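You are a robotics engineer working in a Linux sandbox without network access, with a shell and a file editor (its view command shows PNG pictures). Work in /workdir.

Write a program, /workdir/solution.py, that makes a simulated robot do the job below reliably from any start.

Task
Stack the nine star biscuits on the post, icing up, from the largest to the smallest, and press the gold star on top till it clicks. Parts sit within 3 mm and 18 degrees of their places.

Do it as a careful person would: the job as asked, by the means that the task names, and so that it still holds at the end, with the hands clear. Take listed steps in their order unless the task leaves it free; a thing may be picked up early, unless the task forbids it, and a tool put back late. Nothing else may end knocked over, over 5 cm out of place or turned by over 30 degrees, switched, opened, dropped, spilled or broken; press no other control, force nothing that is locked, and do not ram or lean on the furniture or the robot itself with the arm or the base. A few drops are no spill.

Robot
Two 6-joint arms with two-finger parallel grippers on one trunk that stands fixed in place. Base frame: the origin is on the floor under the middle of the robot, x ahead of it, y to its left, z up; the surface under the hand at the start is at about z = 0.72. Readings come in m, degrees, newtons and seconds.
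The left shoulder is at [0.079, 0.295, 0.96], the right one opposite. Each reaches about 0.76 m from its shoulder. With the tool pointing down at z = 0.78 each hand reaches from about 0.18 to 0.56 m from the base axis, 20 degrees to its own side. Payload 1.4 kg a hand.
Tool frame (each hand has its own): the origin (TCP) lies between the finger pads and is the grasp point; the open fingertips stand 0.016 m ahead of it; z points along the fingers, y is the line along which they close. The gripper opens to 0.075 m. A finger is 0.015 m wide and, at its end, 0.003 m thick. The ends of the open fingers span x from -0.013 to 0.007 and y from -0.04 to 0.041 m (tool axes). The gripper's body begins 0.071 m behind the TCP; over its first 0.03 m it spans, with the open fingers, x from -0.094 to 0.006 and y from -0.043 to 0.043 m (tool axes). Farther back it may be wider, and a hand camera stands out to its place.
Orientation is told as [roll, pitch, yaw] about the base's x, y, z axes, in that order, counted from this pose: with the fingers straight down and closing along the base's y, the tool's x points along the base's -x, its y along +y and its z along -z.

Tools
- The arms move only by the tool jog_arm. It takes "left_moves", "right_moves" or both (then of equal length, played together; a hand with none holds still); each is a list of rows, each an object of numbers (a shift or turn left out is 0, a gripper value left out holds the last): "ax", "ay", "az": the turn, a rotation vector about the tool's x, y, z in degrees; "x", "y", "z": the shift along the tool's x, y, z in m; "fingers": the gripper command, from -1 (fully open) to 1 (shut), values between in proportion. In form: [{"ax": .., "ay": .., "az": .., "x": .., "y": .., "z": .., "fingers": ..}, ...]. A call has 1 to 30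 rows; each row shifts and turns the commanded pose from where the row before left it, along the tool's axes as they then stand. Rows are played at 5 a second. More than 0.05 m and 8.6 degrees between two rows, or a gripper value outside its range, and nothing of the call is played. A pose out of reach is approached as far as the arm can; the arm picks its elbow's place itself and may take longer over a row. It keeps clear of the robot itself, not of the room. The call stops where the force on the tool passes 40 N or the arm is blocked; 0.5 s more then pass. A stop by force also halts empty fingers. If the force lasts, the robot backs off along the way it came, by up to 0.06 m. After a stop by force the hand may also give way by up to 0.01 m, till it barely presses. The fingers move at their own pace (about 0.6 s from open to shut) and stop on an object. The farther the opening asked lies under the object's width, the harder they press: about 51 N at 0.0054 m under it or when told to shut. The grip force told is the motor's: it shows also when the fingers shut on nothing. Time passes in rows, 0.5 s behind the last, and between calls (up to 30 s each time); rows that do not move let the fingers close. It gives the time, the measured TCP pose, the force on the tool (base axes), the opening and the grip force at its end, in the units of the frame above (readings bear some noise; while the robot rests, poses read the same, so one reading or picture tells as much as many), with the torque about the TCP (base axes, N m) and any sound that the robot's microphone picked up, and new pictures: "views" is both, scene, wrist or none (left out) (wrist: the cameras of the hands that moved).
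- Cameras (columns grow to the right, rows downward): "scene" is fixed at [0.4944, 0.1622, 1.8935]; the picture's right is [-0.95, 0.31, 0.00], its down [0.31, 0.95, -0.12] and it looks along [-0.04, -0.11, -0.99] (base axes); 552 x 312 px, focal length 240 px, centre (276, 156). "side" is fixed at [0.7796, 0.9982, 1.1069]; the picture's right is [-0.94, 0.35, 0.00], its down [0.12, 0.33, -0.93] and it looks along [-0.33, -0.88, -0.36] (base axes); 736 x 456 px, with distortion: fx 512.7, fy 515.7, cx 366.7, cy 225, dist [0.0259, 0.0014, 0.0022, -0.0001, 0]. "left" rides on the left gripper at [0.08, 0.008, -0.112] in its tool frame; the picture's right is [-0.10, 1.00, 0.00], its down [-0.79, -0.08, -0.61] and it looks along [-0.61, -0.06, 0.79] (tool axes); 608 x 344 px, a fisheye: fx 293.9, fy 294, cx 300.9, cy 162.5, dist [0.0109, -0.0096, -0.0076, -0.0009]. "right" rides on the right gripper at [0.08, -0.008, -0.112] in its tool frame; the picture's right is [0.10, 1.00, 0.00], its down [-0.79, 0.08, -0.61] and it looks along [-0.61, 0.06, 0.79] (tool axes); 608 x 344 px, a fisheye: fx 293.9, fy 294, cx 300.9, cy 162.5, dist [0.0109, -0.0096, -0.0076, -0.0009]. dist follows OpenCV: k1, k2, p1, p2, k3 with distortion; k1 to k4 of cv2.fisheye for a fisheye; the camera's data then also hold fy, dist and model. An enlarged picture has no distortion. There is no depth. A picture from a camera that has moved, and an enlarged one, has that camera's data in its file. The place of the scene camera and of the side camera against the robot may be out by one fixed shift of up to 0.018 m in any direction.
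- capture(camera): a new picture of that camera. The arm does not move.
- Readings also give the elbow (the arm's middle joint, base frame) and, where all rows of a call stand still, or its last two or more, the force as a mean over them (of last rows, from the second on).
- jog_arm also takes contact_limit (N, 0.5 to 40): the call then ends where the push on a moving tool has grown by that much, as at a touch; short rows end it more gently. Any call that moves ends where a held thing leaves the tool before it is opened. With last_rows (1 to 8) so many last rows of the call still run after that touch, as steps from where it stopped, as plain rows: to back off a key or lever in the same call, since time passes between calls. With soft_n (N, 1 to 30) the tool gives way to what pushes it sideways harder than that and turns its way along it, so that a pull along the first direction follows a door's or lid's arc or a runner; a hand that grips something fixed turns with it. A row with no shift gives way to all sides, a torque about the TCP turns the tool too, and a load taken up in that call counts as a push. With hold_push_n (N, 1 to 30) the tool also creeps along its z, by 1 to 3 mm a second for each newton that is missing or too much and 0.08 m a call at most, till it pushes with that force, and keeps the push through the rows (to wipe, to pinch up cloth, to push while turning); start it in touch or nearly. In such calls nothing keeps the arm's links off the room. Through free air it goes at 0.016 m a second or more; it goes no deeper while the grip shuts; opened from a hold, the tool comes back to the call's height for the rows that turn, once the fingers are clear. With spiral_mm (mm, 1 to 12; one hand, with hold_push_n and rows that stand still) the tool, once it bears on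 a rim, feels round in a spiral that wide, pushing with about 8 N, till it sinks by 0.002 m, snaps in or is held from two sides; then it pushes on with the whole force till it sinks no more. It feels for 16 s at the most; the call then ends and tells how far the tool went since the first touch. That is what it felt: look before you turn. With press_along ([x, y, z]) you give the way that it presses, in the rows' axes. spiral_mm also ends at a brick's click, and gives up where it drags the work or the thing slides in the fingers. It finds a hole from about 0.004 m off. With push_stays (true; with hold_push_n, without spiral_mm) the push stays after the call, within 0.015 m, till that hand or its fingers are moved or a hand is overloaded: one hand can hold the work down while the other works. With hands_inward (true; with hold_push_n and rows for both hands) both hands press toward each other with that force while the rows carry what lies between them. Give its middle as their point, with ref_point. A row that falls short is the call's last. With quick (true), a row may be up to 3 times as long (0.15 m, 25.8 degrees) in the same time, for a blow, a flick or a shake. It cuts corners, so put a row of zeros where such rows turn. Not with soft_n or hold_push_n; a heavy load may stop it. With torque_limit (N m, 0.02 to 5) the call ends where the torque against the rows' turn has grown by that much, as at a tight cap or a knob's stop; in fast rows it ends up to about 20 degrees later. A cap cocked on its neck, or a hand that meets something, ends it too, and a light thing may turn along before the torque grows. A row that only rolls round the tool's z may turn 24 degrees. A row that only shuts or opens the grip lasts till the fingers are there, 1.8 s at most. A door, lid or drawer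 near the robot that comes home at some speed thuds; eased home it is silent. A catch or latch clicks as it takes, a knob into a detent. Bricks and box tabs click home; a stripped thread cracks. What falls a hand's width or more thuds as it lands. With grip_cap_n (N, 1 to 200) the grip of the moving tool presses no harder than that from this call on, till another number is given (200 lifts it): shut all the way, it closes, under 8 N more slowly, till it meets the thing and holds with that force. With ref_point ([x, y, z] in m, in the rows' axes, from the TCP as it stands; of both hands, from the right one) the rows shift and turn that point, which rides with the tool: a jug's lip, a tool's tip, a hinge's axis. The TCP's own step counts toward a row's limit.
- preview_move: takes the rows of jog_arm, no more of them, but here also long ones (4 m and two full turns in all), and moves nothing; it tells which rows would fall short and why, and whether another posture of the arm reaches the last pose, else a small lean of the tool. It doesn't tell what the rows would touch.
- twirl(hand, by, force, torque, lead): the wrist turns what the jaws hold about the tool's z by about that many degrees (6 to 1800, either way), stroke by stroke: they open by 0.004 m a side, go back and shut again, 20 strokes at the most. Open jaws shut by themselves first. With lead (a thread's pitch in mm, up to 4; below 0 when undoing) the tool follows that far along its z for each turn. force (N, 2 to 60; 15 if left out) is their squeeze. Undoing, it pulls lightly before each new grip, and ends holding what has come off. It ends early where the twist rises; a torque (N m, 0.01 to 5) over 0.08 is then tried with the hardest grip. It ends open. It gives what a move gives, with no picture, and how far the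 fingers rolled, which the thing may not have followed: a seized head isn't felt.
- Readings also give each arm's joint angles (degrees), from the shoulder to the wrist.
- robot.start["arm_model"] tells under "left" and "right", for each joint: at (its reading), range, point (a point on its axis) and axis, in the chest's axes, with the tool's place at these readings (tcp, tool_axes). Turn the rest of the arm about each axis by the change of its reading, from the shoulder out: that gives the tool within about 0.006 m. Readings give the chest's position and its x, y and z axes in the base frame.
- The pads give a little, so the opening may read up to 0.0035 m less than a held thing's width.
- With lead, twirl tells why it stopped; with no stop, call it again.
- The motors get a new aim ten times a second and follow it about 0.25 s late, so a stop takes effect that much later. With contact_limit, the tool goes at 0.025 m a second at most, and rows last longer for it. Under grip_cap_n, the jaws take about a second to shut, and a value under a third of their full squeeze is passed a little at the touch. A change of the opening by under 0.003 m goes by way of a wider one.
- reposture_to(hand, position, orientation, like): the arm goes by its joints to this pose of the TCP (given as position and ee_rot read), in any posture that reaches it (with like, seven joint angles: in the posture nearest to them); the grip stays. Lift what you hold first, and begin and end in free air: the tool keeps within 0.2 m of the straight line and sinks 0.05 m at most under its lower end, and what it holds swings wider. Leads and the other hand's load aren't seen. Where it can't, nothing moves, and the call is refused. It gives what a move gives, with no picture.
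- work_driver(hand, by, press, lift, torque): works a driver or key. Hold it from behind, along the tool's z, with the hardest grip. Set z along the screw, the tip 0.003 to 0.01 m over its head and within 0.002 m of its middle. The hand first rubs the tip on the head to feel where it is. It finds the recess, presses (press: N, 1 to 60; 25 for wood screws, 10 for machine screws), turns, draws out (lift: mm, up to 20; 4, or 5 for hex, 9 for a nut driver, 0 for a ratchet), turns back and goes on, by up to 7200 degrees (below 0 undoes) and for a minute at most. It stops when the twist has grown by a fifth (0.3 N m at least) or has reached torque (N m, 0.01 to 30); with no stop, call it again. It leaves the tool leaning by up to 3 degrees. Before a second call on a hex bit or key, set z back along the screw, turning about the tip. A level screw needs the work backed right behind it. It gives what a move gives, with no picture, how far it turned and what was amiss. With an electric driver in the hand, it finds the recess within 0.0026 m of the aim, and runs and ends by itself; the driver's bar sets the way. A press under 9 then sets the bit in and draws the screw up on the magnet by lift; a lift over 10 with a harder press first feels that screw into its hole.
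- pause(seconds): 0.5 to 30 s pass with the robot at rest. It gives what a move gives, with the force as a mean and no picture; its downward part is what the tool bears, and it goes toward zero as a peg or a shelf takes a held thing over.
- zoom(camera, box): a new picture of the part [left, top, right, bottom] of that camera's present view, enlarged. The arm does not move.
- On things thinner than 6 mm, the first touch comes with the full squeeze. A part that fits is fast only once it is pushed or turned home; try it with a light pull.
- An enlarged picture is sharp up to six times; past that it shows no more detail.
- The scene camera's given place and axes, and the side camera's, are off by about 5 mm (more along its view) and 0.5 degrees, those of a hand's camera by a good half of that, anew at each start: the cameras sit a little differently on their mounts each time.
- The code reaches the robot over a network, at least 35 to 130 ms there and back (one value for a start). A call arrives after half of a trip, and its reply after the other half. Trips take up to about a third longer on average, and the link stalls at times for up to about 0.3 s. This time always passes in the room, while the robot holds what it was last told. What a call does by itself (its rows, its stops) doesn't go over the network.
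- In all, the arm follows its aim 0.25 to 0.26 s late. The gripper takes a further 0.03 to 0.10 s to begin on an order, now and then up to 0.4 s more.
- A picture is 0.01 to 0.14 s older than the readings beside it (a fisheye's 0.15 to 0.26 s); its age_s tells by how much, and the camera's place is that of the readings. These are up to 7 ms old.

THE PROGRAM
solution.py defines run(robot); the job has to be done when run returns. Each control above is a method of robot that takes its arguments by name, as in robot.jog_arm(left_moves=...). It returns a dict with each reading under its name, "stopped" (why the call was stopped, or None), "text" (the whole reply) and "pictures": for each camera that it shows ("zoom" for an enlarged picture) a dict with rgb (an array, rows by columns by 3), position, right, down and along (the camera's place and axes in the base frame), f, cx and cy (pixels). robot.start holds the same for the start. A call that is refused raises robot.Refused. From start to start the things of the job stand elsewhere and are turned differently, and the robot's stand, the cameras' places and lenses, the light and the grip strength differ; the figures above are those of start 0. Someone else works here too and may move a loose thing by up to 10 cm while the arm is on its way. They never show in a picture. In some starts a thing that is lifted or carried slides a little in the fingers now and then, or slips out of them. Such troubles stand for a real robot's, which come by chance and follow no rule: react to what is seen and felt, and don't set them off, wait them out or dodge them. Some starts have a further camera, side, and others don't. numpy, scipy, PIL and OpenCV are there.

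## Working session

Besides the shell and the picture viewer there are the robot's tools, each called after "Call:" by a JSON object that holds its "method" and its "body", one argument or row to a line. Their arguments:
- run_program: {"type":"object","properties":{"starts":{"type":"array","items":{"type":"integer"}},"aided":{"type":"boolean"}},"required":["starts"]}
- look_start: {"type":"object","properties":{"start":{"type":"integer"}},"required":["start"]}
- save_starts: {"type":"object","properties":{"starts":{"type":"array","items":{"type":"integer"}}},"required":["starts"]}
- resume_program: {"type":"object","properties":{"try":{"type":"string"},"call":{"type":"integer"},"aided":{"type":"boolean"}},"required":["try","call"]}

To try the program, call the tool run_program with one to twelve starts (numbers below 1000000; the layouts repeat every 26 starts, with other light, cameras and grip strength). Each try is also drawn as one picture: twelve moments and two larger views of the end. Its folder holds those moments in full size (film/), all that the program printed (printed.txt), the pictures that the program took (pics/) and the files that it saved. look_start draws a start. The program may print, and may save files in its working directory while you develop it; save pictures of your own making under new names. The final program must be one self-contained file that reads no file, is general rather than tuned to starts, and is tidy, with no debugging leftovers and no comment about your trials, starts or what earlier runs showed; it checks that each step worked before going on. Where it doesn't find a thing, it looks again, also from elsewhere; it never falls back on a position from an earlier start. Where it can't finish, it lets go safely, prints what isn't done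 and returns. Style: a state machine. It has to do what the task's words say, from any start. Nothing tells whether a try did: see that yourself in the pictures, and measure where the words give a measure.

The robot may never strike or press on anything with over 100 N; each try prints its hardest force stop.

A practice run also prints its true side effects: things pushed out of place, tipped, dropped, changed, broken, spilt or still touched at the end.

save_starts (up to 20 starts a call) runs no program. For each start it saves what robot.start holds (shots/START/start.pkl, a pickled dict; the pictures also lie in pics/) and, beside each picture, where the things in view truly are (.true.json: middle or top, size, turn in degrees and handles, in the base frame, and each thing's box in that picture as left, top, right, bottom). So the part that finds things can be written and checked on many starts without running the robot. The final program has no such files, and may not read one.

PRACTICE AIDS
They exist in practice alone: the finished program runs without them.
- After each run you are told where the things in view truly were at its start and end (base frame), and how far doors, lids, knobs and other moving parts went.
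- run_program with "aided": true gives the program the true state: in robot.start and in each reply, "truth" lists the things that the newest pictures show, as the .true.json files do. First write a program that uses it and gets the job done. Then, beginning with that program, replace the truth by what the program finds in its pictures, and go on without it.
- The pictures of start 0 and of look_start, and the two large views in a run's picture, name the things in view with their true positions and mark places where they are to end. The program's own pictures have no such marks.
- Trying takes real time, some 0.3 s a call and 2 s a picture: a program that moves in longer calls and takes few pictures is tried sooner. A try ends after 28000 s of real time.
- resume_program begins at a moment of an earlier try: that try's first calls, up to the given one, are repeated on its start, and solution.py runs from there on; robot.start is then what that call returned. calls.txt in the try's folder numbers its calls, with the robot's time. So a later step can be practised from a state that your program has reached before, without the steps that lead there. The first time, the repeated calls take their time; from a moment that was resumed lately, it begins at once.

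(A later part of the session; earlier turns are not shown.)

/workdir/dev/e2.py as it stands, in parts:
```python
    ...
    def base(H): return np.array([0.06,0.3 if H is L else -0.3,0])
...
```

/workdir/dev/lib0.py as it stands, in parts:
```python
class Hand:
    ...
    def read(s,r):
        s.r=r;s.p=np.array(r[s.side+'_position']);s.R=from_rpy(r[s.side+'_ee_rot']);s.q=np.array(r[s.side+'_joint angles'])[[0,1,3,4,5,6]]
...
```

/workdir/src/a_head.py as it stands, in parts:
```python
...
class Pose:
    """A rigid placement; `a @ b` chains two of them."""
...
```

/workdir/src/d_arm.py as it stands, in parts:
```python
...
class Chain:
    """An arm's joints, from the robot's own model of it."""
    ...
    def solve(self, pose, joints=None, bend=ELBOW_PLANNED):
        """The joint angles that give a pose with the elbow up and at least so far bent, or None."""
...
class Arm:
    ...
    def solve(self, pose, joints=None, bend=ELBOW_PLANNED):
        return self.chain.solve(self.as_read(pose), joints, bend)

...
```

```bash
cd /workdir && cat src/f_table.py src/g_grips.py
```

```text
# ---------------------------------------------------------------- what lies on the table

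def hand_spheres():
    """The hand behind its fingertips as balls (x, y, z, radius) in the tool's frame."""
    fingers = [(0, 0, 0.0, 0.008), (-0.006, 0, -0.016, 0.013), (-0.014, 0, -0.035, 0.021), (-0.04, 0, -0.04, 0.018)]
    body = [(x, y, z, 0.022) for x in (-0.016, -0.044, -0.072) for y in (-0.026, 0, 0.026) for z in (-0.072, -0.1, -0.13)]
    camera = [(0.08, y, -0.114, 0.012) for y in (-0.008, 0.008)] + [(x, 0, -0.116, 0.012) for x in (0.02, 0.04, 0.06)]
    return np.array(fingers + body + camera)


HAND, FINGER_BALLS = hand_spheres(), 4


class Table:
    """What is known of the things on the table, in the terms of the arms' readings."""

    def __init__(self):
        self.stand, self.count = None, 0
        self.biscuits, self.bare = [], []

    def survey(self, robot):
        """Lists the things anew: the overhead camera's whole picture shows where to enlarge it."""
        wide = View(robot.capture(camera="scene")["pictures"]["scene"])

        def enlarged(pose):
            box = wide.box(wide.project(pose.p)[0], wide.size / 10)
            return View(robot.zoom(camera="scene", box=box)["pictures"]["zoom"], wide.pose)

        base = base_in(enlarged(self.stand), self.stand) if self.count else base_in(wide)
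        if base and (self.stand is None or apart(base, self.stand) > 0.03):
            self.stand = Pose(base.p, (self.stand or base).rot)
        self.biscuits, self.bare = [], []
        for spot in spots_in(wide)[:16]:
            known = any(apart(spot.pose, patch.pose) < 0.025 for patch in self.biscuits + self.bare)
            if not known and not self.on_stand(spot):
                self.take_parts(enlarged(spot.pose))

    def take_parts(self, view):
        """Adds the loose parts in a picture; of two patches at one place the larger, which is less hidden, counts."""
        for listed, patches in zip((self.biscuits, self.bare), parts_in(view)):
            patches, listed[:] = sorted(listed + patches, key=lambda patch: -patch.area), []
            for patch in patches:
                if not self.on_stand(patch) and all(apart(patch.pose, other.pose) > 0.03 for other in listed):
                    listed.append(patch)

    def on_stand(self, patch):
        return self.stand is not None and apart(patch.pose, self.stand) < (BASE_RADIUS + 0.004 if self.count else 0.03)

    def next_biscuit(self):
        """The largest biscuit, if all are in sight or its size is the one that is due."""
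        nearest = min(self.biscuits, key=lambda patch: abs(patch.rank - self.count), default=None)
        if len(self.biscuits) == COUNT - self.count:
            return min(self.biscuits, key=lambda patch: patch.rank)
        return nearest if nearest and abs(nearest.rank - self.count) < 0.55 else None

    def star(self):
        likely = [patch for patch in self.bare if 0.00015 < patch.area < 0.0013 and patch.glow > 0.35]
        return max(likely, key=lambda patch: patch.glow, default=None)

    def clearance(self, arm, pose, joints, floor, but):
        """The least gap between an arm and the sheets' rims or the things on the table, but for one of them."""
        things = [(self.stand.p, BASE_RADIUS, BASE_TOP), (self.stand.p, POST_RADIUS, POST_TOP)]
        things += [(self.stand.p, tip_radius(rank), stack_top(rank + 1)) for rank in range(self.count)]
        things += [(patch.pose.p, tip_radius(patch.rank), THICK + 0.004) for patch in self.biscuits if patch is not but]
        things += [(patch.pose.p, 0.025, STAR_HEIGHT + 0.004) for patch in [self.star()] if patch and patch is not but]
        links = arm.chain.forward(joints)[1][2:]
        along = np.vstack([np.linspace(start, end, 6) for start, end in zip(links, links[1:])])
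        middles, radii = np.vstack([pose(HAND[:, :3]), along]), np.r_[HAND[:, 3], np.full(len(along), 0.04)]
        gaps = [np.maximum(np.hypot(*(middles - place)[:, :2].T) - radius, middles[:, 2] - floor - top) - radii
                for place, radius, top in things]
        return min(np.min(gaps), (middles[:, 2] - floor - RIM - radii)[FINGER_BALLS:].min())

    def cost(self, arm, poses, floor, but=None):
        """How ill an arm goes through some poses, with the table at a height; infinite if it can't."""
        total, joints = 0.0, None
        for pose in poses:
            joints = arm.solve(pose, joints)
            gap = -1 if joints is None else self.clearance(arm, pose, joints, floor, but)
            if gap < 0.003:
                return np.inf
            total += arm.chain.strain(joints) + 3 * max(0.0, 1 - gap / 0.02) ** 2
        return total / len(poses)


# ---------------------------------------------------------------- ways to take a part

HOLE_DEPTH, HOLE_SPREAD = 0.005, 0.0105
HOOK_DEPTH, EASY_REACH = 0.002, 0.675
STAR_OPENING = 0.045

# The hand comes along an azimuth and leans forward. For a far part it also rolls, which lifts its
# camera off the table, and stops short of the part's middle.
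Way = namedtuple("Way", "arm azimuth lean roll short", defaults=(0.0, 0.0))


def in_hole(biscuit, way):
    """The hand with its shut fingertips in a biscuit's hole."""
    twice = np.radians(2 * way.lean)
    back, down = 0.0012 + HOLE_DEPTH * np.cos(twice), HOLE_DEPTH * np.sin(twice)
    return hand_pose(biscuit.p - back * heading(way.azimuth) - down * UP, way.azimuth, way.lean)


def hooked(biscuit, way):
    """The rolled hand with the lowest corner of its shut fingertips in a biscuit's hole."""
    pose = hand_pose(biscuit.p - way.short * heading(way.azimuth) - HOOK_DEPTH * UP, way.azimuth, way.lean, way.roll)
    return pose.shifted(pose.rot[:, 1] * np.sign(pose.rot[2, 1]) * FINGERTIP_SPREAD)


def on_star(star, way):
    """The hand with its pads at the gold star's plate, clear of the socket."""
    rot = hand_pose(np.zeros(3), way.azimuth, way.lean, way.roll).rot
    along = heading(way.azimuth + wrap(star.yaw - way.azimuth, 180))
    return Pose(star.p + UP * (0.033 + 0.05 * way.short) - way.short * along - rot @ PAD, rot)


def between_pads(star, hand):
    """The gold star's pose in the tool's frame once the closing fingers have turned it flat."""
    star = hand.inverse() @ star
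    across = np.array([0.0, np.sign(star.rot[1, 1]), 0.0])
    flat = Pose(PAD, aligning(star.rot[:, 1], across)) @ star.shifted(-PAD)
    return Pose(flat.p * (1, 0, 1), flat.rot)


def overlooking(part, way):
    return before(hand_pose(part.p, way.azimuth, way.lean), way, way.short, 0.075)


def before(pose, way, back=0.02, rise=0.05):
    """Where the hand stops to look before it goes on to a pose."""
    return pose.shifted(UP * rise - back * heading(way.azimuth))


def cheapest(offers, cost_of):
    """Of (cost, way) pairs, the way that costs least with a further cost added; None if none will do."""
    least, best = np.inf, None
    for cost, way in sorted(offers, key=lambda offer: offer[0]):
        if cost < least and (cost := cost + cost_of(way)) < least:
            least, best = cost, way
    return best


def way_to_post(table, arm, lean):
    """The cost and the way of bringing a biscuit to the post along one of the post's corners."""
    stand = table.stand
    nearest = stand.yaw + 60 * np.floor((arm.bearing(stand) - stand.yaw) / 60)
    ways = [Way(arm, azimuth, lean) for azimuth in (nearest, nearest + 60)]
    costs = [table.cost(arm, [in_hole(Pose(stand(UP * (POST_TOP + z))), way) for z in (0.06, 0.025)], stand.p[2]) for way in ways]
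    return min(costs), ways[int(np.argmin(costs))]


def way_to_look(table, part, arms):
    """The best way to look at a part from above."""
    offers = [(((lean - 36) / 15) ** 2 + abs(aside) / 100 + 5 * back, Way(arm, arm.bearing(part.pose) + aside, lean, short=back))
              for arm, lean, aside, back in itertools.product(arms, (36, 46, 54), (0, -35, 35), (0.03, 0.06, 0.09))]
    return cheapest(offers, lambda way: table.cost(way.arm, [overlooking(part.pose, way)], TABLE))


def way_to_biscuit(table, part, arms, busy):
    """The best way to take the next biscuit by its hole, along one of the hole's corners."""
    biscuit, offers = part.pose, []
    corner = biscuit.yaw + hole_turn(table.count)
    for arm, lean in itertools.product(arms, (30, 36, 42, 48, 52)):
        if arm.distance(biscuit) < 0.72:
            fixed = way_to_post(table, arm, lean)[0] + ((lean - 41) / 10) ** 2 + 0.3 * (arm is not busy)
            nearest = arm.bearing(biscuit) + wrap(corner - arm.bearing(biscuit), 60)
            offers += [(fixed + (askew / 14) ** 2, Way(arm, nearest + 60 * sixth + askew, lean))
                       for askew, sixth in itertools.product((0, -10, 10, -20, 20), (0, -1, 1))]
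    return cheapest(offers, lambda way: table.cost(
        way.arm, [in_hole(biscuit, way), before(in_hole(biscuit, way), way)], biscuit.p[2] - THICK, part))


def way_to_hook(table, part, arm):
    """The best way to hook a far biscuit's hole and draw it nearer."""
    biscuit = part.pose
    offers = [(((lean - 50) / 8) ** 2 + abs(roll) / 100 + 400 * short + abs(aside) / 20,
               Way(arm, arm.bearing(biscuit) + aside, lean, roll, short))
              for lean, roll, short, aside in itertools.product(range(50, 67, 2), (-45, 45, -60, 60, -72, 72), (0, 0.003), (0, -15, 15))]

    def cost_of(way):
        hook = hooked(biscuit, way)
        poses = [hook, before(hook, way, 0.0, 0.03), before(hook, way, pull_length(biscuit, arm), 0.0)]
        return table.cost(arm, poses, biscuit.p[2] - THICK, part)
    return cheapest(offers, cost_of)


def pull_length(biscuit, arm):
    return max(0.02, arm.distance(biscuit) - EASY_REACH)


def way_to_star(table, part, arms, busy):
    """The best way to take the gold star by its flat sides; closing fingers turn it to suit them."""
    star, offers = part.pose, []
    for arm, lean in itertools.product(arms, (24, 32, 40, 48, 54, 58, 62, 66)):
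        if arm.distance(star) < 0.77:
            at_post = Way(arm, arm.bearing(table.stand), lean)
            fixed = table.cost(arm, [on_star(Pose(table.stand(UP * z)), at_post) for z in (0.125, 0.16)], table.stand.p[2])
            fixed += ((lean - 32) / 15) ** 2 + 0.3 * (arm is not busy)
            stretches = itertools.product((0, -30, 30, -45, 45), (0.0, 0.008, 0.014)) if lean > 50 else [(0, 0.0)]
            for (roll, short), aside in itertools.product(stretches, range(-30, 31, 10) if lean > 50 else range(-100, 101, 10)):
                way = Way(arm, arm.bearing(star) + aside, lean, roll, short)
                askew = np.degrees(np.arccos(min(1.0, abs(on_star(star, way).rot[:, 1] @ star.rot[:, 1]))))
                if askew < 65:
                    offers.append((fixed + (askew / 25) ** 2 + 200 * short + abs(roll) / 30, way))
    return cheapest(offers, lambda way: table.cost(
        way.arm, [on_star(star, way), before(on_star(star, way), way, 0.03, 0.04)], star.p[2], part))
```

```bash
cd /workdir && cat src/h_job.py; cat dev/wrap.py dev/build.sh dev/base.py
```

```text
# ---------------------------------------------------------------- the job

SETBACKS = 14


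class Job:
    """The state machine: each state does one step, checks it and gives the next state."""

    def __init__(self, robot):
        self.robot, self.table = robot, Table()
        self.arms = [Arm(robot, side) for side in ("left", "right")]
        self.way = Way(self.arms[0], 0.0, 0.0)
        self.part, self.held = None, None

    @property
    def arm(self):
        return self.way.arm

    @property
    def at_star(self):
        return self.table.count == COUNT

    @property
    def name(self):
        return "the gold star" if self.at_star else f"biscuit {self.table.count + 1}"

    def run(self):
        state, setbacks = self.prepare, 0
        while state:
            try:
                state = state()
            except (Trouble, self.robot.Refused) as trouble:
                setbacks += 1
                print(f"{state.__name__}: {trouble}")
                state = self.survey if setbacks < SETBACKS else None

    def take(self, way):
        """Gives the table to the arm of a way."""
        if way is None:
            raise Trouble(f"{self.name} is out of reach")
        for arm in self.arms:
            if arm is not way.arm:
                arm.park()
        self.way = way

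    # Finding one's way

    def prepare(self):
        for arm in self.arms:
            for reach, lean in ((0.5, 55), (0.42, 30), (0.56, 62)):
                arm.travel(hand_pose(np.array([reach, 0.3 * arm.sign, 0.95]), 0, lean))
                if arm.calibrate():
                    break
            arm.park()
        return self.survey

    def survey(self):
        for arm in self.arms:
            arm.park()
        self.table.survey(self.robot)
        if self.table.stand is None:
            raise Trouble("the stand is not in sight")
        return self.inspect

    def lookout(self):
        """The hand's pose from which its camera sees the top of the stack and the post."""
        azimuth, lean = self.way.azimuth, self.way.lean
        camera = (hand_pose(np.zeros(3), 0, lean) @ self.arm.mount).p
        height = POST_TOP + (0.055 if self.at_star else 0.04)
        radius = tip_radius(max(self.table.count - 1, 0))
        away = (height + camera[2] - stack_top(self.table.count)) * np.tan(np.radians(lean + 7)) + 0.8 * radius
        back = np.clip(away + camera[0], 0.04, 0.16)
        return hand_pose(self.table.stand.p + UP * height - back * heading(azimuth), azimuth, lean)

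    def look_at_stand(self):
        return self.arm.look(self.table.stand(UP * 0.1), 0.15)

    def inspect(self):
        """Looks at the stand from near by."""
        table = self.table
        arm = min(self.arms, key=lambda arm: arm.distance(table.stand))
        self.take(Way(arm, arm.bearing(table.stand), 30))
        arm.travel(self.lookout())
        view = self.look_at_stand()
        stand = find_stand(view, table.count, table.stand, 0.05, arm.fingers_in(view))
        if stand is None:
            raise Trouble("the stand is not where it was seen")
        table.stand = arm.level_by(stand)
        if table.count == 0:
            view = arm.look(table.stand(UP * 0.03), 0.03)
            yaw = post_yaw(view, table.stand, arm.fingers_in(view))
            if yaw is not None:
                table.stand = Pose.flat(table.stand.p, yaw)
        return self.choose

    def choose(self):
        """Turns to the next part."""
        table = self.table
        self.part = table.star() if self.at_star else table.next_biscuit()
        if self.part is None:
            raise Trouble(f"{self.name} is not in sight")
        way = None if self.at_star else way_to_biscuit(table, self.part, self.arms, self.arm)
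        self.take(way or way_to_look(table, self.part, self.arms))
        self.part.pose.p[2] = self.arm.floor + (0.0 if self.at_star else THICK)
        return self.approach if way else self.scout

    def scout(self):
        """Looks from near by at a part for which the overhead camera shows no way."""
        self.arm.travel(overlooking(self.part.pose, self.way))
        if self.at_star:
            self.arm.set_opening(STAR_OPENING)
            self.see_star(0.04, range(0, 180, 30))
            return self.approach_star
        self.see_biscuit(0.04)
        way = way_to_biscuit(self.table, self.part, [self.arm], self.arm)
        self.way = way or self.way
        return self.approach if way else self.pull

    # The biscuits

    def see_biscuit(self, reach):
        rank = self.table.count
        view = self.arm.look(self.part.pose.p, tip_radius(rank) + reach + 0.005)
        seen = find_biscuit(view, rank, self.part.pose, reach, self.arm.fingers_in(view))
        if seen is None:
            raise Trouble(f"{self.name} is not where it was seen")
        self.part.pose = self.arm.level_by(seen, THICK)

    def approach(self):
        arm, expected = self.arm, self.part.pose
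        arm.travel(before(in_hole(expected, self.way), self.way))
        self.see_biscuit(0.04)
        way = way_to_biscuit(self.table, self.part, [arm], arm)
        if way is None or abs(way.azimuth - self.way.azimuth) > 25 or apart(expected, self.part.pose) > 0.03:
            return self.choose
        self.way = way
        return self.pick

    def pull(self):
        """Hooks a far biscuit's hole with a fingertip and draws it within reach."""
        arm = self.arm
        self.take(way := way_to_hook(self.table, self.part, arm))
        arm.set_opening(0.0)
        arm.travel(before(hooked(self.part.pose, way), way, 0.02, 0.055))
        self.see_biscuit(0.02)
        self.take(way := way_to_hook(self.table, self.part, arm))
        arm.reach(before(hooked(self.part.pose, way), way, 0.0, 0.022), 0.06, 0.003, 3)
        self.see_biscuit(0.01)
        hook, distance = hooked(self.part.pose, way), pull_length(self.part.pose, arm)
        arm.reach(hook, 0.03, 0.0012, 6)
        self.trace(hook)
        for part in np.linspace(0, 1, 6)[1:]:
            arm.slide(before(hook, way, part * distance, -0.001), 0.03)
            self.trace(hook)
        self.part.pose = self.part.pose.shifted((arm.pose.p - hook.p) * (1, 1, 0))
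        arm.reach(before(arm.pose, way, 0.01, 0.05), 0.08, 0.01, 2)
        self.see_biscuit(0.04)
        return self.choose

    def pick(self):
        """Puts the shut fingertips in the hole and spreads them, which spares the brittle points."""
        arm, way = self.arm, self.way
        arm.set_opening(0.0)
        arm.reach(before(in_hole(self.part.pose, way), way, 0.0, 0.016 + max(0, way.lean - 44) * 0.0015), 0.1, 0.003, 1)
        self.see_biscuit(0.01)
        grip = in_hole(self.part.pose, way)
        arm.reach(grip, 0.03, 0.001, 4)
        arm.set_opening(HOLE_SPREAD)
        if not self.holding():
            self.let_go()
            raise Trouble(f"the fingertips missed the hole of {self.name}")
        self.held = grip.inverse() @ Pose.flat(self.part.pose.p - UP * 0.001, way.azimuth + hole_turn(self.table.count))
        arm.slide(before(arm.pose, way, 0.005, 0.025), 0.06, 0)
        return self.carry

    def holding(self):
        """Whether the fingers' opening is that of the grip on the part."""
        return 0.003 < self.arm.opening < 0.011 if self.at_star else 0.004 < self.arm.opening < HOLE_SPREAD - 0.0018

    def let_go(self):
        arm, self.held = self.arm, None
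        arm.set_opening(STAR_OPENING if self.at_star else 0.002)
        if 0.004 < arm.opening < 0.008:
            arm.set_opening(0.008)

    def hand_for(self, height):
        """The hand's pose that holds the part level on the post's axis, a biscuit with its hole turned to suit."""
        yaw = (hand_pose(np.zeros(3), self.way.azimuth, self.way.lean) @ self.held).yaw
        if not self.at_star:
            yaw += wrap((self.table.stand @ seat(self.table.count)).yaw - yaw, 60)
        return Pose.flat(self.table.stand.p + UP * height, yaw) @ self.held.inverse()

    def see_held(self, view):
        """Finds how the part sits in the hand now; gives the outlines of both."""
        arm, rank = self.arm, self.table.count
        if not self.holding():
            raise Trouble(f"{self.name} slipped from the fingers")
        fingers, guess = arm.fingers_in(view), arm.pose @ self.held
        seen = find_star(view, guess, 0.0, fingers, turn_sway=0.3) if self.at_star else find_biscuit(view, rank, guess, 0.0, fingers)
        if seen is not None:
            self.held = arm.pose.inverse() @ seen
        return fingers + hulls_of(view, arm.pose @ self.held, STAR_SHAPE if self.at_star else biscuit_shape(rank))

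    def carry(self):
        arm, table = self.arm, self.table
        lean = self.way.lean
        self.way = Way(arm, arm.bearing(table.stand), lean) if self.at_star else way_to_post(table, arm, lean)[1]
        arm.travel(self.lookout(), 0.16)
        view = self.look_at_stand()
        stand = find_stand(view, table.count, table.stand, 0.05, self.see_held(view))
        if stand is None:
            raise Trouble("the stand is not where it was seen")
        table.stand = arm.level_by(stand)
        return self.crown if self.at_star else self.thread

    def thread(self):
        """Lowers the hole over the pin and lets the biscuit slide down the post."""
        arm, table = self.arm, self.table
        arm.slide(self.hand_for(POST_TOP + THICK + 0.01 + 0.6 * tip_radius(table.count)), rest=2)
        view = arm.look(table.stand(UP * (POST_TOP + 0.015)), 0.065)
        stand = find_pin(view, table.count, table.stand, self.see_held(view))
        if stand is None:
            raise Trouble("the pin is not under the biscuit")
        table.stand = Pose.flat(stand(UP * POST_TOP) - UP * POST_TOP, table.stand.yaw)
        for _ in range(4):
            arm.reach(self.hand_for(POST_TOP + THICK + 0.003), 0.06, 0.0012, 3)
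            view = arm.look(table.stand(UP * (POST_TOP - 0.005)), 0.06)
            aside = post_aside(view, table.count, table.stand, self.see_held(view))
            if aside is None:
                raise Trouble("the post is not under the biscuit")
            table.stand = table.stand.shifted(aside)
            if apart(arm.pose @ self.held, table.stand) < 0.0018:
                break
        if arm.reach(self.hand_for(POST_TOP + 0.0055), 0.025, 0.0012, 3) > 0.003 or not self.holding():
            raise Trouble("the hole did not go over the pin")
        self.let_go()
        return self.check

    def check(self):
        """Makes sure that the biscuit lies on the stack."""
        arm, table = self.arm, self.table
        arm.travel(self.lookout())
        view = self.look_at_stand()
        stand = find_stand(view, table.count + 1, table.stand, 0.015, arm.fingers_in(view))
        stand = stand and arm.level_by(stand)
        if stand is None or abs(stand.p[2] - table.stand.p[2]) > 0.006 or abs(wrap(stand.yaw - table.stand.yaw, 60)) > 24:
            raise Trouble(f"{self.name} does not lie on the stack")
        table.stand, table.count = stand, table.count + 1
        table.biscuits.remove(self.part)
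        return self.choose

    # The gold star

    def see_star(self, reach, turns=(0,)):
        view = self.arm.look(self.part.pose(UP * 0.022), 0.03 + reach)
        seen = find_star(view, self.part.pose, reach, self.arm.fingers_in(view), turns)
        if seen is None or seen.tilt > 15:
            raise Trouble("the gold star does not stand where it was seen")
        self.part.pose = self.arm.level_by(seen)

    def approach_star(self):
        self.take(way := way_to_star(self.table, self.part, self.arms, self.arm))
        self.arm.travel(before(on_star(self.part.pose, way), way, 0.03, 0.04))
        self.arm.set_opening(STAR_OPENING)
        self.see_star(0.03)
        return self.pick_star

    def pick_star(self):
        arm, way = self.arm, self.way
        arm.reach(before(on_star(self.part.pose, way), way, 0.005, 0.008), 0.08, 0.003, 1)
        self.see_star(0.0)
        arm.reach(on_star(self.part.pose, way), 0.04, 0.001, 8)
        hand = arm.pose
        arm.set_opening(0.012)
        arm.set_opening(0.0)
        if not self.holding():
            self.let_go()
            raise Trouble("the fingers did not take the gold star flat")
        self.held = between_pads(self.part.pose, hand)
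        arm.slide(before(arm.pose, way, 0.01, 0.03), 0.06, 0)
        return self.carry

    def crown(self):
        """Brings the gold star's socket right over the pin."""
        arm, table = self.arm, self.table
        arm.slide(self.hand_for(POST_TOP + 0.025), rest=2)
        for _ in range(5):
            view = arm.look(table.stand(UP * POST_TOP), 0.045)
            stand = find_stand(view, COUNT, table.stand, 0.01, self.see_held(view))
            if stand is None:
                raise Trouble("the pin is not under the gold star")
            table.stand = arm.level_by(stand @ Pose(UP * POST_TOP), POST_TOP) @ Pose(-UP * POST_TOP)
            if length((arm.pose @ self.held).p - table.stand(UP * (POST_TOP + 0.005))) < 0.005 and apart(arm.pose @ self.held, table.stand) < 0.0009:
                break
            arm.reach(self.hand_for(POST_TOP + 0.005), 0.04, 0.0007, 4)
        return self.press

    def press(self):
        """Presses the gold star down in small steps till it clicks."""
        arm, table = self.arm, self.table
        arm.heard, lag = "", arm.aim.p[2] - arm.reading.p[2]
        while not any(sound in arm.heard for sound in ("snap", "click")):
            height = (arm.pose @ self.held).p[2] - table.stand.p[2]
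            pressed = lag - (arm.aim.p[2] - arm.reading.p[2])
            if pressed > (0.025 if height > POST_TOP - 0.004 else 0.06) or height < STAR_SEAT - 0.012 or not self.holding():
                raise Trouble("the gold star did not click")
            if arm.slide(self.hand_for(height - 0.003), 0.03):
                raise Trouble("the gold star did not go over the pin")
        arm.slide(self.hand_for(STAR_SEAT - 0.003), 0.03)
        arm.follow([arm.as_read(arm.pose)], 2)
        self.let_go()
        return self.admire

    def admire(self):
        arm, table = self.arm, self.table
        arm.slide(before(arm.pose, self.way, 0.03, 0.03), 0.06, 2)
        for arm in self.arms:
            arm.park()


def run(robot):
    Job(robot).run()


# ---- development only
import pickle,functools,time as _time
np.set_printoptions(precision=1,suppress=True,linewidth=220)
LOG=[];_fit=fit;_fits=[];_T=[0.0]
def fit(*a,**k):
    r=_fit(*a,**k);_fits.append((a[1],r));return r
def _wrapfind(name):
    f=globals()[name]
    def g(view,*a,**k):
        _fits.clear();r=f(view,*a,**k)
        parts,best=max(_fits,key=lambda x:x[1].shares[0]*x[1].points[0]*len(x[0])) if _fits else ([],Fit(Pose()))
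        n=len(LOG);im=view.rgb[...,::-1].copy()
        for o,*_ in parts:
            for u in view.project(best.pose(o(view,best.pose)[0])): cv2.circle(im,(int(u[0]),int(u[1])),0,(255,0,255),-1)
        cv2.putText(im,f'{n} {name} {np.round(best.shares,2).tolist()} {"ok" if r is not None else "NONE"}',(3,im.shape[0]-8),0,0.6,(0,255,255),2)
        cv2.imwrite(f'ov_{n:03d}.jpg',im)
        enc=lambda x:('P',x.p,x.rot) if isinstance(x,Pose) else x
        LOG.append(dict(name=name,png=cv2.imencode('.png',view.rgb)[1],pose=enc(view.pose),f=view.f,centre=view.centre,a=[enc(x) for x in a],k=k,r=enc(r)))
        pickle.dump(LOG[-1],open(f'look_{n:03d}.pkl','wb'))
        guess=[x for x in a if isinstance(x,Pose)][0]
        off=Pose(UP*POST_TOP) if name in('find_stand','find_pin') else Pose()
        d=f'{((r@off).p-(guess@off).p)*1000} {turn_of(r.rot@guess.rot.T)}' if isinstance(r,Pose) else r*1000 if isinstance(r,np.ndarray) else r
        print(f'   [{n}] {name[5:]} {np.round(best.shares,2).tolist()} {int(best.points[0])} {d}')
        return r
    globals()[name]=g
for _n in ('find_biscuit','find_stand','find_pin','post_yaw','post_aside','find_star'): _wrapfind(_n)
_note=Arm.note
def _n2(self,reply):
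    _note(self,reply);_T[0]=reply.get('t',0);self.reply=reply
    if reply.get('heard') or reply.get('stopped'): print('   !!',reply.get('heard'),reply.get('stopped'))
Arm.note=_n2
_settle=Arm.reach
def _s2(self,goal,speed,within,tries):
    r=_settle(self,goal,speed,within,tries)
    if r>max(0.0015,within*1.3): print('   settle left',(goal.p-self.reading.p)*1000)
    return r
Arm.reach=_s2
_cal=Arm.calibrate
def _c2(self):
    m=self.mount.p;r=_cal(self);print('   calibrate',self.side,r,(self.mount.p-m)*1000);return r
Arm.calibrate=_c2
def _wrapstate(name):
    f=getattr(Job,name)
    @functools.wraps(f)
    def g(self):
        if name not in('choose',): print(f'{_T[0]:.0f}s {name} k={self.table.count} {self.arm.side} az={self.way.azimuth:.0f} lean={self.way.lean} r{self.way.roll:.0f} s{self.way.short*1000:.0f} open={self.arm.opening*1000:.1f} calls={CALLS[0]}')
        r=f(self)
        if name=='survey': print('   stand',self.table.stand.p*1000,'ranks',[float(round(p.rank,2)) for p in self.table.biscuits],'bare',[(round(p.area*1e6),round(p.glow,2),p.pose.p[:2].round(2).tolist()) for p in self.table.bare if p.area<0.007 and p.glow>0.2])
        return r
    setattr(Job,name,g)
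for _n in [n for n in 'prepare scout crown admire relocate survey search inspect choose approach pull pick carry thread check free choose_star approach_star pick_star carry_star set_star press finish recover give_up put_back'.split() if hasattr(Job,n)]: _wrapstate(_n)
CALLS=[0]
class Counted:
    def __init__(s,r): s._r=r;s.start=r.start;s.Refused=r.Refused
    def __getattr__(s,n):
        f=getattr(s._r,n)
        def g(**k):
            CALLS[0]+=1;return f(**k)
        return g
MOVES=[];_fo=Arm.follow
def _fo2(self,aims,rest=1,**o):
    r=_fo(self,aims,rest,**o);MOVES.append((self.side,_T[0],self.aim.p,self.aim.rot,self.reading.p,self.reading.rot,self.joints,self.force,rest,len(aims)));return r
Arm.follow=_fo2
def _trace(J,g):
    a=J.arm;print('     at',spin(-UP*J.way.azimuth)@(a.pose.p-g.p)*1000,'lag',spin(-UP*J.way.azimuth)@(a.aim.p-a.reading.p)*1000,'F',a.force,a.joints[1:4])
Job.trace=_trace
def run(robot):
    try: Job(Counted(robot)).run();print('end',_T[0],CALLS[0])
    finally: pickle.dump((MOVES,{k:v for k,v in robot.start.items() if k!='pictures'}),open('moves.pkl','wb'))
#!/bin/bash
# build.sh [extra files]: joins the sources (and any dev extras) into solution.py
cd /workdir; cat src/[a-z]_*.py "$@" > solution.py; python3 -c "import ast;ast.parse(open('/workdir/solution.py').read())"
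import glob,pickle,json,sys,time
for f in sorted(glob.glob('/workdir/src/[a-z]_*.py')): exec(compile(open(f).read(),f,'exec'))
from PIL import Image
np.set_printoptions(precision=1,suppress=True,linewidth=220)
def start(n): return pickle.load(open(f'/workdir/shots/{n}/start.pkl','rb'))
def truth(n):
    T={}
    for f in glob.glob(f'/workdir/shots/{n}/pics/*.true.json'):
        d=json.load(open(f));d=d if isinstance(d,list) else d['things']
        for t in d: T[(t['name'],tuple(t['centre']))]=t
    T=list(T.values())
    B=sorted([t for t in T if 'iced' in t['name']],key=lambda t:-max(t['size'][:2]))
    one=lambda s:([t for t in T if s in t['name']]+[None])[0]
    return B,one('stand'),one('finial'),[t for t in T if 'sheet' in t['name']]
def picture(run,n,name='zoom'):
    f=glob.glob(f'/workdir/runs/{run}_*/pics/{n:03d}_{name}.json')[0];d=json.load(open(f));d['rgb']=np.array(Image.open(f[:-4]+'png').convert('RGB'));return d
def draw(view,items):
    im=view.rgb[...,::-1].copy()
    for o,pose,col in items:
        for a in view.project(pose(o(view,pose)[0])): cv2.circle(im,(int(a[0]),int(a[1])),1,col,-1)
    return im
sys.path.insert(0,'/workdir/dev');from mont import mont
class Obj: pass
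def look(path):
    d=pickle.load(open(path,'rb'));dec=lambda x:Pose(x[1],x[2]) if isinstance(x,tuple) and len(x)==3 and isinstance(x[0],str) else x
    v=View(dict(rgb=cv2.imdecode(d['png'],1),f=d['f'],cx=d['centre'][0],cy=d['centre'][1]),dec(d['pose']))
    return d['name'],v,[dec(x) for x in d['a']],dec(d['r'])
```

```bash
cd /workdir && cat /tmp/f1.py; cat dev/x4.py; cat /tmp/t5.py /tmp/t6.py; ls runs; nproc
```

```text
exec(open('/workdir/dev/base.py').read())
import matplotlib;matplotlib.use('Agg');import matplotlib.pyplot as plt
fig,ax=plt.subplots(2,6,figsize=(20,7))
for row,run in enumerate(('023_start2','023_start15')):
    M,S=pickle.load(open(f'runs/{run}/moves.pkl','rb'));C={s:Chain(S,s) for s in('left','right')}
    A=[];Q=[]
    for m in M[5:34]:
        c=C[m[0]];q=c.solve(Pose(m[4],m[5]),m[6].copy(),2);a=c.solve(Pose(m[2],m[3]),m[6].copy(),2);A.append(a);Q.append(q)
    A=np.array(A);Q=np.array(Q)
    for j in range(6): ax[row,j].plot(A[:,j],Q[:,j],'.-');ax[row,j].plot(A[:,j],A[:,j],'k:');ax[row,j].grid()
    print(run)
    for m in M[34:]:
        c=C[m[0]];q=c.solve(Pose(m[4],m[5]),m[6].copy(),2);a=c.solve(Pose(m[2],m[3]),m[6].copy(),2)
        print(round(m[1],1),m[8],m[9],q,np.round(a-q,2).tolist())
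plt.tight_layout();plt.savefig('/tmp/m.png',dpi=90)
def ramp(J,arm,pose):
    arm.travel(pose);c=arm.chain;q0=c.solve(arm.reading,arm.joints.copy(),2);print('ramp',len(MOVES),q0)
    for s in list(np.arange(0.5,3.1,0.5))+list(np.arange(2.5,-3.6,-0.5))+list(np.arange(-3,1.1,0.5)):
        arm.follow([c.forward(q0+s*np.array([0.5,1,1,1,1,1]))[0]])
    print('end ramp',len(MOVES))
_choose=Job.choose
def choose(J):
    T=J.table
    if getattr(J,'done',0):
        print('way now',way_to_biscuit(T,J.part,J.arms,J.arm));return None
    J.done=1;D=lambda p:min(a.distance(p.pose) for a in J.arms)
    ranks=sorted(T.biscuits,key=lambda p:p.rank);far=max(ranks,key=D)
    if D(T.star())>D(far): T.count=9;T.biscuits=[p for p in T.biscuits];return _choose(J)
    a=J.arm;ramp(J,a,hand_pose(a.chain.shoulder*(1,1,0)+[0.62 if a.sign>0 else 0.4,0,0.95],0,42))
    T.count=ranks.index(far);T.biscuits=ranks[T.count:];r=_choose(J)
    if r==J.approach: J.take(way_to_look(T,J.part,J.arms));return J.scout
    return r
Job.choose=choose
def carry(J):
    a=J.arm;T=J.table;J.way=Way(a,a.bearing(T.stand),J.way.lean);a.travel(J.lookout(),0.16);view=J.look_at_stand();h=J.held;J.see_held(view)
    T.stand=a.level_by(find_stand(view,0,T.stand,0.05,a.fingers_in(view)));print('held',J.held.p*1000,(a.pose@J.held).tilt)
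    a.slide(J.hand_for(POST_TOP+0.025),rest=2)
    for i in range(5):
        view=a.look(T.stand(UP*(POST_TOP+0.003)),0.045);s=find_pin(view,0,T.stand,J.see_held(view))
        T.stand=Pose.flat(s(UP*POST_TOP)-UP*POST_TOP,T.stand.yaw);e=(a.pose@J.held).p-T.stand(UP*POST_TOP);print('   off',e*1000)
        if i and length(e[:2])<0.001: break
        a.reach(J.hand_for(POST_TOP+0.005),0.03,0.0007,4)
    return J.press
Job.carry=carry
SETBACKS=1
exec(open('/tmp/t6.py').read().split("if __name__")[0])
for n in map(int,sys.argv[1:]):
    J,T,ps,sh=setup(n);out=[];t0=time.time()
    for k in range(10):
        T.biscuits=ps[k:9];T.count=k;p=ps[k]
        w=(way_to_biscuit if k<9 else way_to_star)(T,p,J.arms,J.arms[1])
        if w is None and k<9: w=way_to_hook(T,p,min(J.arms,key=lambda a:a.distance(p.pose)))
        if w is None: out.append(f'{k}:XXXX');continue
        rel=wrap(w.azimuth-w.arm.bearing(p.pose))
        sk=wrap(w.azimuth-p.pose.yaw-(30 if w.short else hole_turn(k)),60) if k<9 else wrap(w.azimuth-p.pose.yaw,180)
        if k==9 or w.lean>48 or w.short or w.lean<36: out.append(f'{k}:{w.arm.side[0]} L{w.lean} roll{w.roll:.0f} rel{rel:.0f} sk{sk:.0f} sh{w.short*1000:.0f} |')
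    print(n,' '.join(out),round(time.time()-t0,1),flush=True)
exec(open('/workdir/dev/base.py').read())
def setup(n):
    r=Obj();r.start=start(n);B,S,F,sh=truth(n);J=Job(r);T=J.table
    T.stand=Pose.flat([*(S['centre'][:2] if S else (0.47,0.08)),0.72],30)
    ps=[]
    for k,t in enumerate(B):
        p=Obj();p.pose=Pose.flat([*t['centre'][:2],t['foot_top_z'][1]],t['yaw']);p.rank=k;ps.append(p)
    f=Obj();f.pose=Pose.flat([*F['centre'][:2],F['foot_top_z'][0]],F['yaw']);f.area=5e-4;f.glow=1;T.bare=[f]
    return J,T,ps+[f],sh
if __name__=='__main__':
  im=[]
  for n,k in ((2,3),(15,8),(19,6),(5,9),(9,9),(14,6)):
    J,T,ps,sh=setup(n);p=ps[k];T.count=k;T.biscuits=ps[k:9]
    for a in J.arms:
        d=length((p.pose.p-a.chain.shoulder)[:2]);o=azimuth_of(p.pose.p-a.chain.shoulder)
        print(n,k,a.side,round(d,3),'out',round(o),'notch/plate rel',round(wrap(p.pose.yaw+30-o,60) if k<9 else wrap(p.pose.yaw-o,180)))
    I=np.full((420,560,3),255,np.uint8);px=lambda q:(int(280-q[1]*400),int(400-q[0]*450*400/450))
    for s in sh:
        c=Pose.flat(s['centre'],s['yaw'])(np.array([(1,1,0),(1,-1,0),(-1,-1,0),(-1,1,0)])*[0.19,0.11,0]);cv2.polylines(I,[np.array([px(q) for q in c])],True,(90,90,90))
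    for j,q in enumerate(ps[:9]):
        cv2.polylines(I,[np.array([px(u) for u in q.pose(icing_star(j))])],True,(0,0,255) if j==k else (0,150,0) if j>k else (200,200,200));cv2.putText(I,str(j),px(q.pose.p),0,0.4,(0,0,0))
    cv2.line(I,px(ps[9].pose([0.02,0,0])),px(ps[9].pose([-0.02,0,0])),(0,180,230),3);cv2.circle(I,px(T.stand.p),22,(0,0,150))
    for a in J.arms: cv2.circle(I,px(a.chain.shoulder),4,(0,0,0),-1);cv2.circle(I,px(a.chain.shoulder),280,(255,150,150))
    cv2.putText(I,str(n),(5,20),0,0.7,(0,0,0));im.append(I)
  cv2.imwrite('/tmp/m.png',np.vstack([np.hstack(im[:3]),np.hstack(im[3:])]))
002_start1
004_start1
005_start1
006_start1
007_start1
008_start1
009_start1
010_start1
011_start1
012_start1
013_start1
014_start1
015_start1
016_start1
017_start1
018_start1
019_start18
020_start1
020_start19
020_start2
020_start7
021_start2
022_start0
022_start1
022_start21
023_start15
023_start19
023_start2
023_start5
023_start9
2
```

View /workdir/start0/pics/000_side.png

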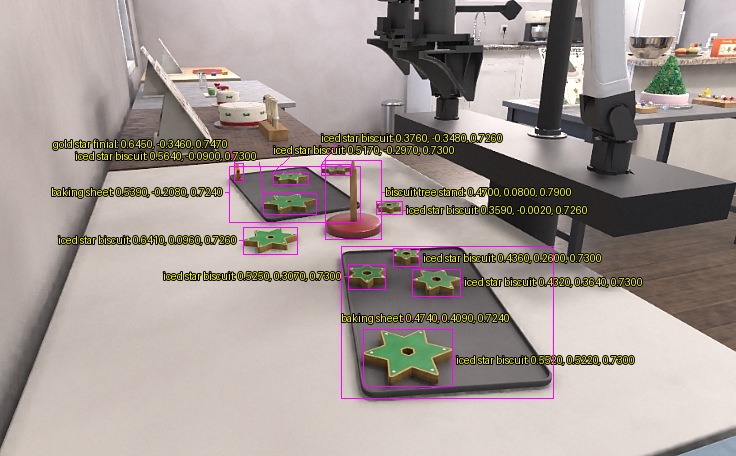

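```bash
cd /workdir && cat > /tmp/f1.py <<'E'
exec(open('/workdir/dev/base.py').read())
np.set_printoptions(precision=2,suppress=True,linewidth=220)
for row,run in enumerate(('023_start2','023_start15')):
    M,S=pickle.load(open(f'runs/{run}/moves.pkl','rb'));C={s:Chain(S,s) for s in('left','right')}
    print(run)
    q0=None
    for m in M[5:36]:
        c=C[m[0]];q=c.solve(Pose(m[4],m[5]),m[6].copy(),2);a=c.solve(Pose(m[2],m[3]),m[6].copy(),2)
        if q0 is None: q0=q
        print(round(m[1],1),m[8],m[9],'aim',a-q0,'lag',a-q)
E
python3 /tmp/f1.py
```

```text
023_start2
24.8 2 6 aim [-0.33 -0.45  0.41 -0.59 -0.21  0.21] lag [-0.33 -0.45  0.41 -0.59 -0.21  0.21]
25.8 1 1 aim [0.25 0.5  0.5  0.5  0.5  0.5 ] lag [ 0.09  0.33 -0.02  0.2   0.05  0.24]
26.9 1 1 aim [0.5  0.99 1.   1.   1.   1.  ] lag [0.22 0.21 0.37 0.13 0.32 0.06]
27.9 1 1 aim [0.75 1.49 1.5  1.5  1.5  1.5 ] lag [0.13 0.22 0.35 0.03 0.07 0.21]
29.0 1 1 aim [1.   1.99 2.   2.   2.   2.  ] lag [ 0.08  0.33  0.26  0.11  0.05 -0.09]
30.0 1 1 aim [1.25 2.5  2.5  2.5  2.5  2.5 ] lag [0.07 0.13 0.44 0.01 0.03 0.01]
31.1 1 1 aim [1.5 3.  3.  3.  3.  3. ] lag [0.23 0.22 0.23 0.31 0.15 0.15]
32.1 1 1 aim [1.25 2.5  2.5  2.5  2.5  2.5 ] lag [-0.03 -0.22 -0.06 -0.24 -0.09 -0.12]
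33.1 1 1 aim [1.   1.99 2.   2.   2.   2.  ] lag [-0.12 -0.55  0.07 -0.51 -0.3  -0.31]
34.2 1 1 aim [0.75 1.49 1.5  1.5  1.5  1.5 ] lag [-0.12 -0.48  0.11 -0.53 -0.02 -0.09]
35.3 1 1 aim [0.5 1.  1.  1.  1.  1. ] lag [-0.1  -0.49  0.34 -0.74 -0.02 -0.05]
36.3 1 1 aim [0.25 0.5  0.5  0.5  0.5  0.5 ] lag [-0.02 -0.39  0.17 -0.67  0.05  0.01]
37.4 1 1 aim [ 0.   -0.01  0.    0.01 -0.   -0.  ] lag [-0.07 -0.62  0.24 -0.71 -0.28  0.01]
38.4 1 1 aim [-0.25 -0.51 -0.5  -0.49 -0.5  -0.5 ] lag [-0.13 -0.53  0.05 -0.53 -0.18 -0.  ]
39.5 1 1 aim [-0.5 -1.  -1.  -1.  -1.  -1. ] lag [ 0.01 -0.4   0.08 -0.6   0.04 -0.05]
40.5 1 1 aim [-0.75 -1.51 -1.5  -1.5  -1.5  -1.5 ] lag [-0.13 -0.45  0.24 -0.72 -0.3  -0.11]
41.6 1 1 aim [-1.   -2.01 -2.   -2.   -2.   -2.  ] lag [-0.25 -0.31 -0.12 -0.22 -0.49 -0.2 ]
42.6 1 1 aim [-1.25 -2.51 -2.5  -2.49 -2.5  -2.5 ] lag [-0.07 -0.55  0.07 -0.61 -0.1  -0.2 ]
43.7 1 1 aim [-1.5  -3.01 -3.   -3.   -3.   -3.  ] lag [-0.02 -0.58  0.24 -0.66 -0.12  0.02]
44.7 1 1 aim [-1.75 -3.5  -3.5  -3.5  -3.5  -3.5 ] lag [ 0.05 -0.31 -0.07 -0.24 -0.1   0.02]
45.9 1 1 aim [-1.5 -3.  -3.  -3.  -3.  -3. ] lag [0.18 0.05 0.35 0.1  0.03 0.31]
46.9 1 1 aim [-1.25 -2.5  -2.5  -2.5  -2.5  -2.5 ] lag [0.26 0.09 0.31 0.   0.2  0.24]
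48.0 1 1 aim [-1. -2. -2. -2. -2. -2.] lag [ 0.08  0.2   0.34 -0.01 -0.08  0.2 ]
49.0 1 1 aim [-0.75 -1.51 -1.5  -1.5  -1.5  -1.5 ] lag [0.37 0.24 0.3  0.   0.37 0.29]
50.0 1 1 aim [-0.5  -1.01 -1.   -1.   -1.   -1.  ] lag [0.45 0.27 0.24 0.16 0.18 0.27]
51.1 1 1 aim [-0.25 -0.51 -0.49 -0.5  -0.5  -0.51] lag [0.4  0.27 0.34 0.17 0.48 0.21]
52.2 1 1 aim [ 0.   -0.01  0.    0.    0.   -0.  ] lag [0.31 0.28 0.31 0.2  0.4  0.28]
53.2 1 1 aim [0.25 0.49 0.5  0.5  0.5  0.5 ] lag [ 0.2   0.04  0.66 -0.2   0.23  0.32]
54.3 1 1 aim [0.5  0.99 1.   1.   1.   1.  ] lag [0.28 0.3  0.19 0.31 0.32 0.47]
57.4 2 10 aim [-14.66  66.35 -72.82  12.25  -1.15   0.69] lag [-0.16  0.51 -1.37  0.56 -0.32  0.2 ]
64.2 2 17 aim [-14.94  73.13 -63.13 -23.3   14.56  78.81] lag [ 0.19  0.34  0.6  -0.71  0.28  0.48]
023_start15
24.5 2 7 aim [ 0.08 -0.4   1.29 -1.06 -0.11  0.15] lag [ 0.08 -0.4   1.29 -1.06 -0.11  0.15]
25.5 1 1 aim [0.25 0.49 0.51 0.5  0.5  0.5 ] lag [ 0.23  0.43  0.42 -0.35  0.33  0.4 ]
26.5 1 1 aim [0.5  0.99 1.   1.01 1.   1.  ] lag [ 0.18  0.2   0.59 -0.06  0.15  0.03]
27.5 1 1 aim [0.75 1.49 1.5  1.5  1.5  1.5 ] lag [ 0.14  0.44  0.27 -0.08  0.2   0.11]
28.5 1 1 aim [1.   1.99 2.   2.   2.   2.  ] lag [0.34 0.4  0.06 0.18 0.5  0.37]
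29.4 1 1 aim [1.25 2.49 2.51 2.5  2.5  2.5 ] lag [ 0.38  0.42  0.4  -0.1   0.47  0.41]
30.4 1 1 aim [1.5  2.99 3.   3.   3.   3.  ] lag [ 0.26  0.36  0.28 -0.13  0.34  0.38]
31.4 1 1 aim [1.25 2.5  2.5  2.5  2.5  2.5 ] lag [ 0.21 -0.18 -0.09 -0.32  0.12  0.06]
32.4 1 1 aim [1. 2. 2. 2. 2. 2.] lag [-0.13 -0.43  0.06 -0.52 -0.42 -0.23]
33.4 1 1 aim [0.75 1.49 1.5  1.5  1.5  1.5 ] lag [-0.09 -0.27 -0.29 -0.22 -0.31 -0.27]
34.4 1 1 aim [0.5  0.99 1.   1.01 1.   1.  ] lag [-0.04 -0.26 -0.05 -0.56 -0.26 -0.33]
35.4 1 1 aim [0.25 0.5  0.5  0.5  0.5  0.5 ] lag [ 0.08 -0.27  0.07 -0.28 -0.01 -0.04]
36.4 1 1 aim [ 0.   -0.01  0.    0.    0.   -0.  ] lag [-0.08 -0.48 -0.16 -0.26 -0.21 -0.15]
37.3 1 1 aim [-0.25 -0.5  -0.5  -0.5  -0.5  -0.5 ] lag [-0.09 -0.45 -0.13 -0.14 -0.14 -0.08]
38.3 1 1 aim [-0.5  -1.01 -0.99 -0.99 -1.   -1.  ] lag [-0.09 -0.69 -0.2  -0.25 -0.19 -0.11]
39.3 1 1 aim [-0.75 -1.51 -1.5  -1.5  -1.5  -1.5 ] lag [-0.1  -0.52 -0.11 -0.14 -0.25 -0.09]
40.3 1 1 aim [-1.   -2.01 -2.   -2.   -2.   -2.  ] lag [ 0.   -0.5  -0.04 -0.35  0.03 -0.37]
41.3 1 1 aim [-1.25 -2.51 -2.5  -2.5  -2.5  -2.5 ] lag [-0.08 -0.37 -0.14 -0.22 -0.25 -0.19]
42.3 1 1 aim [-1.5  -3.01 -3.   -3.   -2.99 -3.  ] lag [-0.28 -0.43 -0.05 -0.37 -0.31 -0.31]
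43.2 1 1 aim [-1.75 -3.5  -3.5  -3.5  -3.5  -3.5 ] lag [-0.1  -0.31 -0.16 -0.13 -0.1  -0.37]
44.2 1 1 aim [-1.5 -3.  -3.  -3.  -3.  -3. ] lag [-0.06  0.24  0.11  0.28 -0.13 -0.11]
45.2 1 1 aim [-1.25 -2.51 -2.5  -2.49 -2.5  -2.5 ] lag [0.06 0.28 0.1  0.57 0.12 0.1 ]
46.2 1 1 aim [-1.   -2.01 -2.   -2.   -2.   -2.  ] lag [0.34 0.28 0.08 0.31 0.38 0.16]
47.2 1 1 aim [-0.75 -1.5  -1.5  -1.5  -1.49 -1.5 ] lag [ 0.24  0.63 -0.33  0.41  0.11  0.39]
48.2 1 1 aim [-0.5  -1.01 -1.   -1.   -1.   -1.  ] lag [0.29 0.42 0.   0.23 0.32 0.08]
49.1 1 1 aim [-0.25 -0.5  -0.5  -0.5  -0.5  -0.5 ] lag [-0.07  0.48  0.19 -0.    0.06  0.23]
50.1 1 1 aim [ 0.   -0.01  0.    0.    0.   -0.  ] lag [-0.02  0.6  -0.09  0.19  0.25  0.06]
51.1 1 1 aim [0.25 0.49 0.5  0.5  0.5  0.5 ] lag [ 0.17  0.43  0.18  0.2   0.37 -0.03]
52.1 1 1 aim [0.5  0.99 1.   1.   1.   1.  ] lag [0.28 0.41 0.19 0.01 0.35 0.26]
56.4 2 14 aim [-79.63 -11.4   -1.03  35.7    2.19  -1.25] lag [-0.6  -0.01 -0.38  0.44  0.02 -0.39]
62.8 2 27 aim [  7.19  62.89 -61.9   -5.87   2.1   -0.48] lag [-0.06  0.86 -1.41  0.35 -0.14 -0.33]
```

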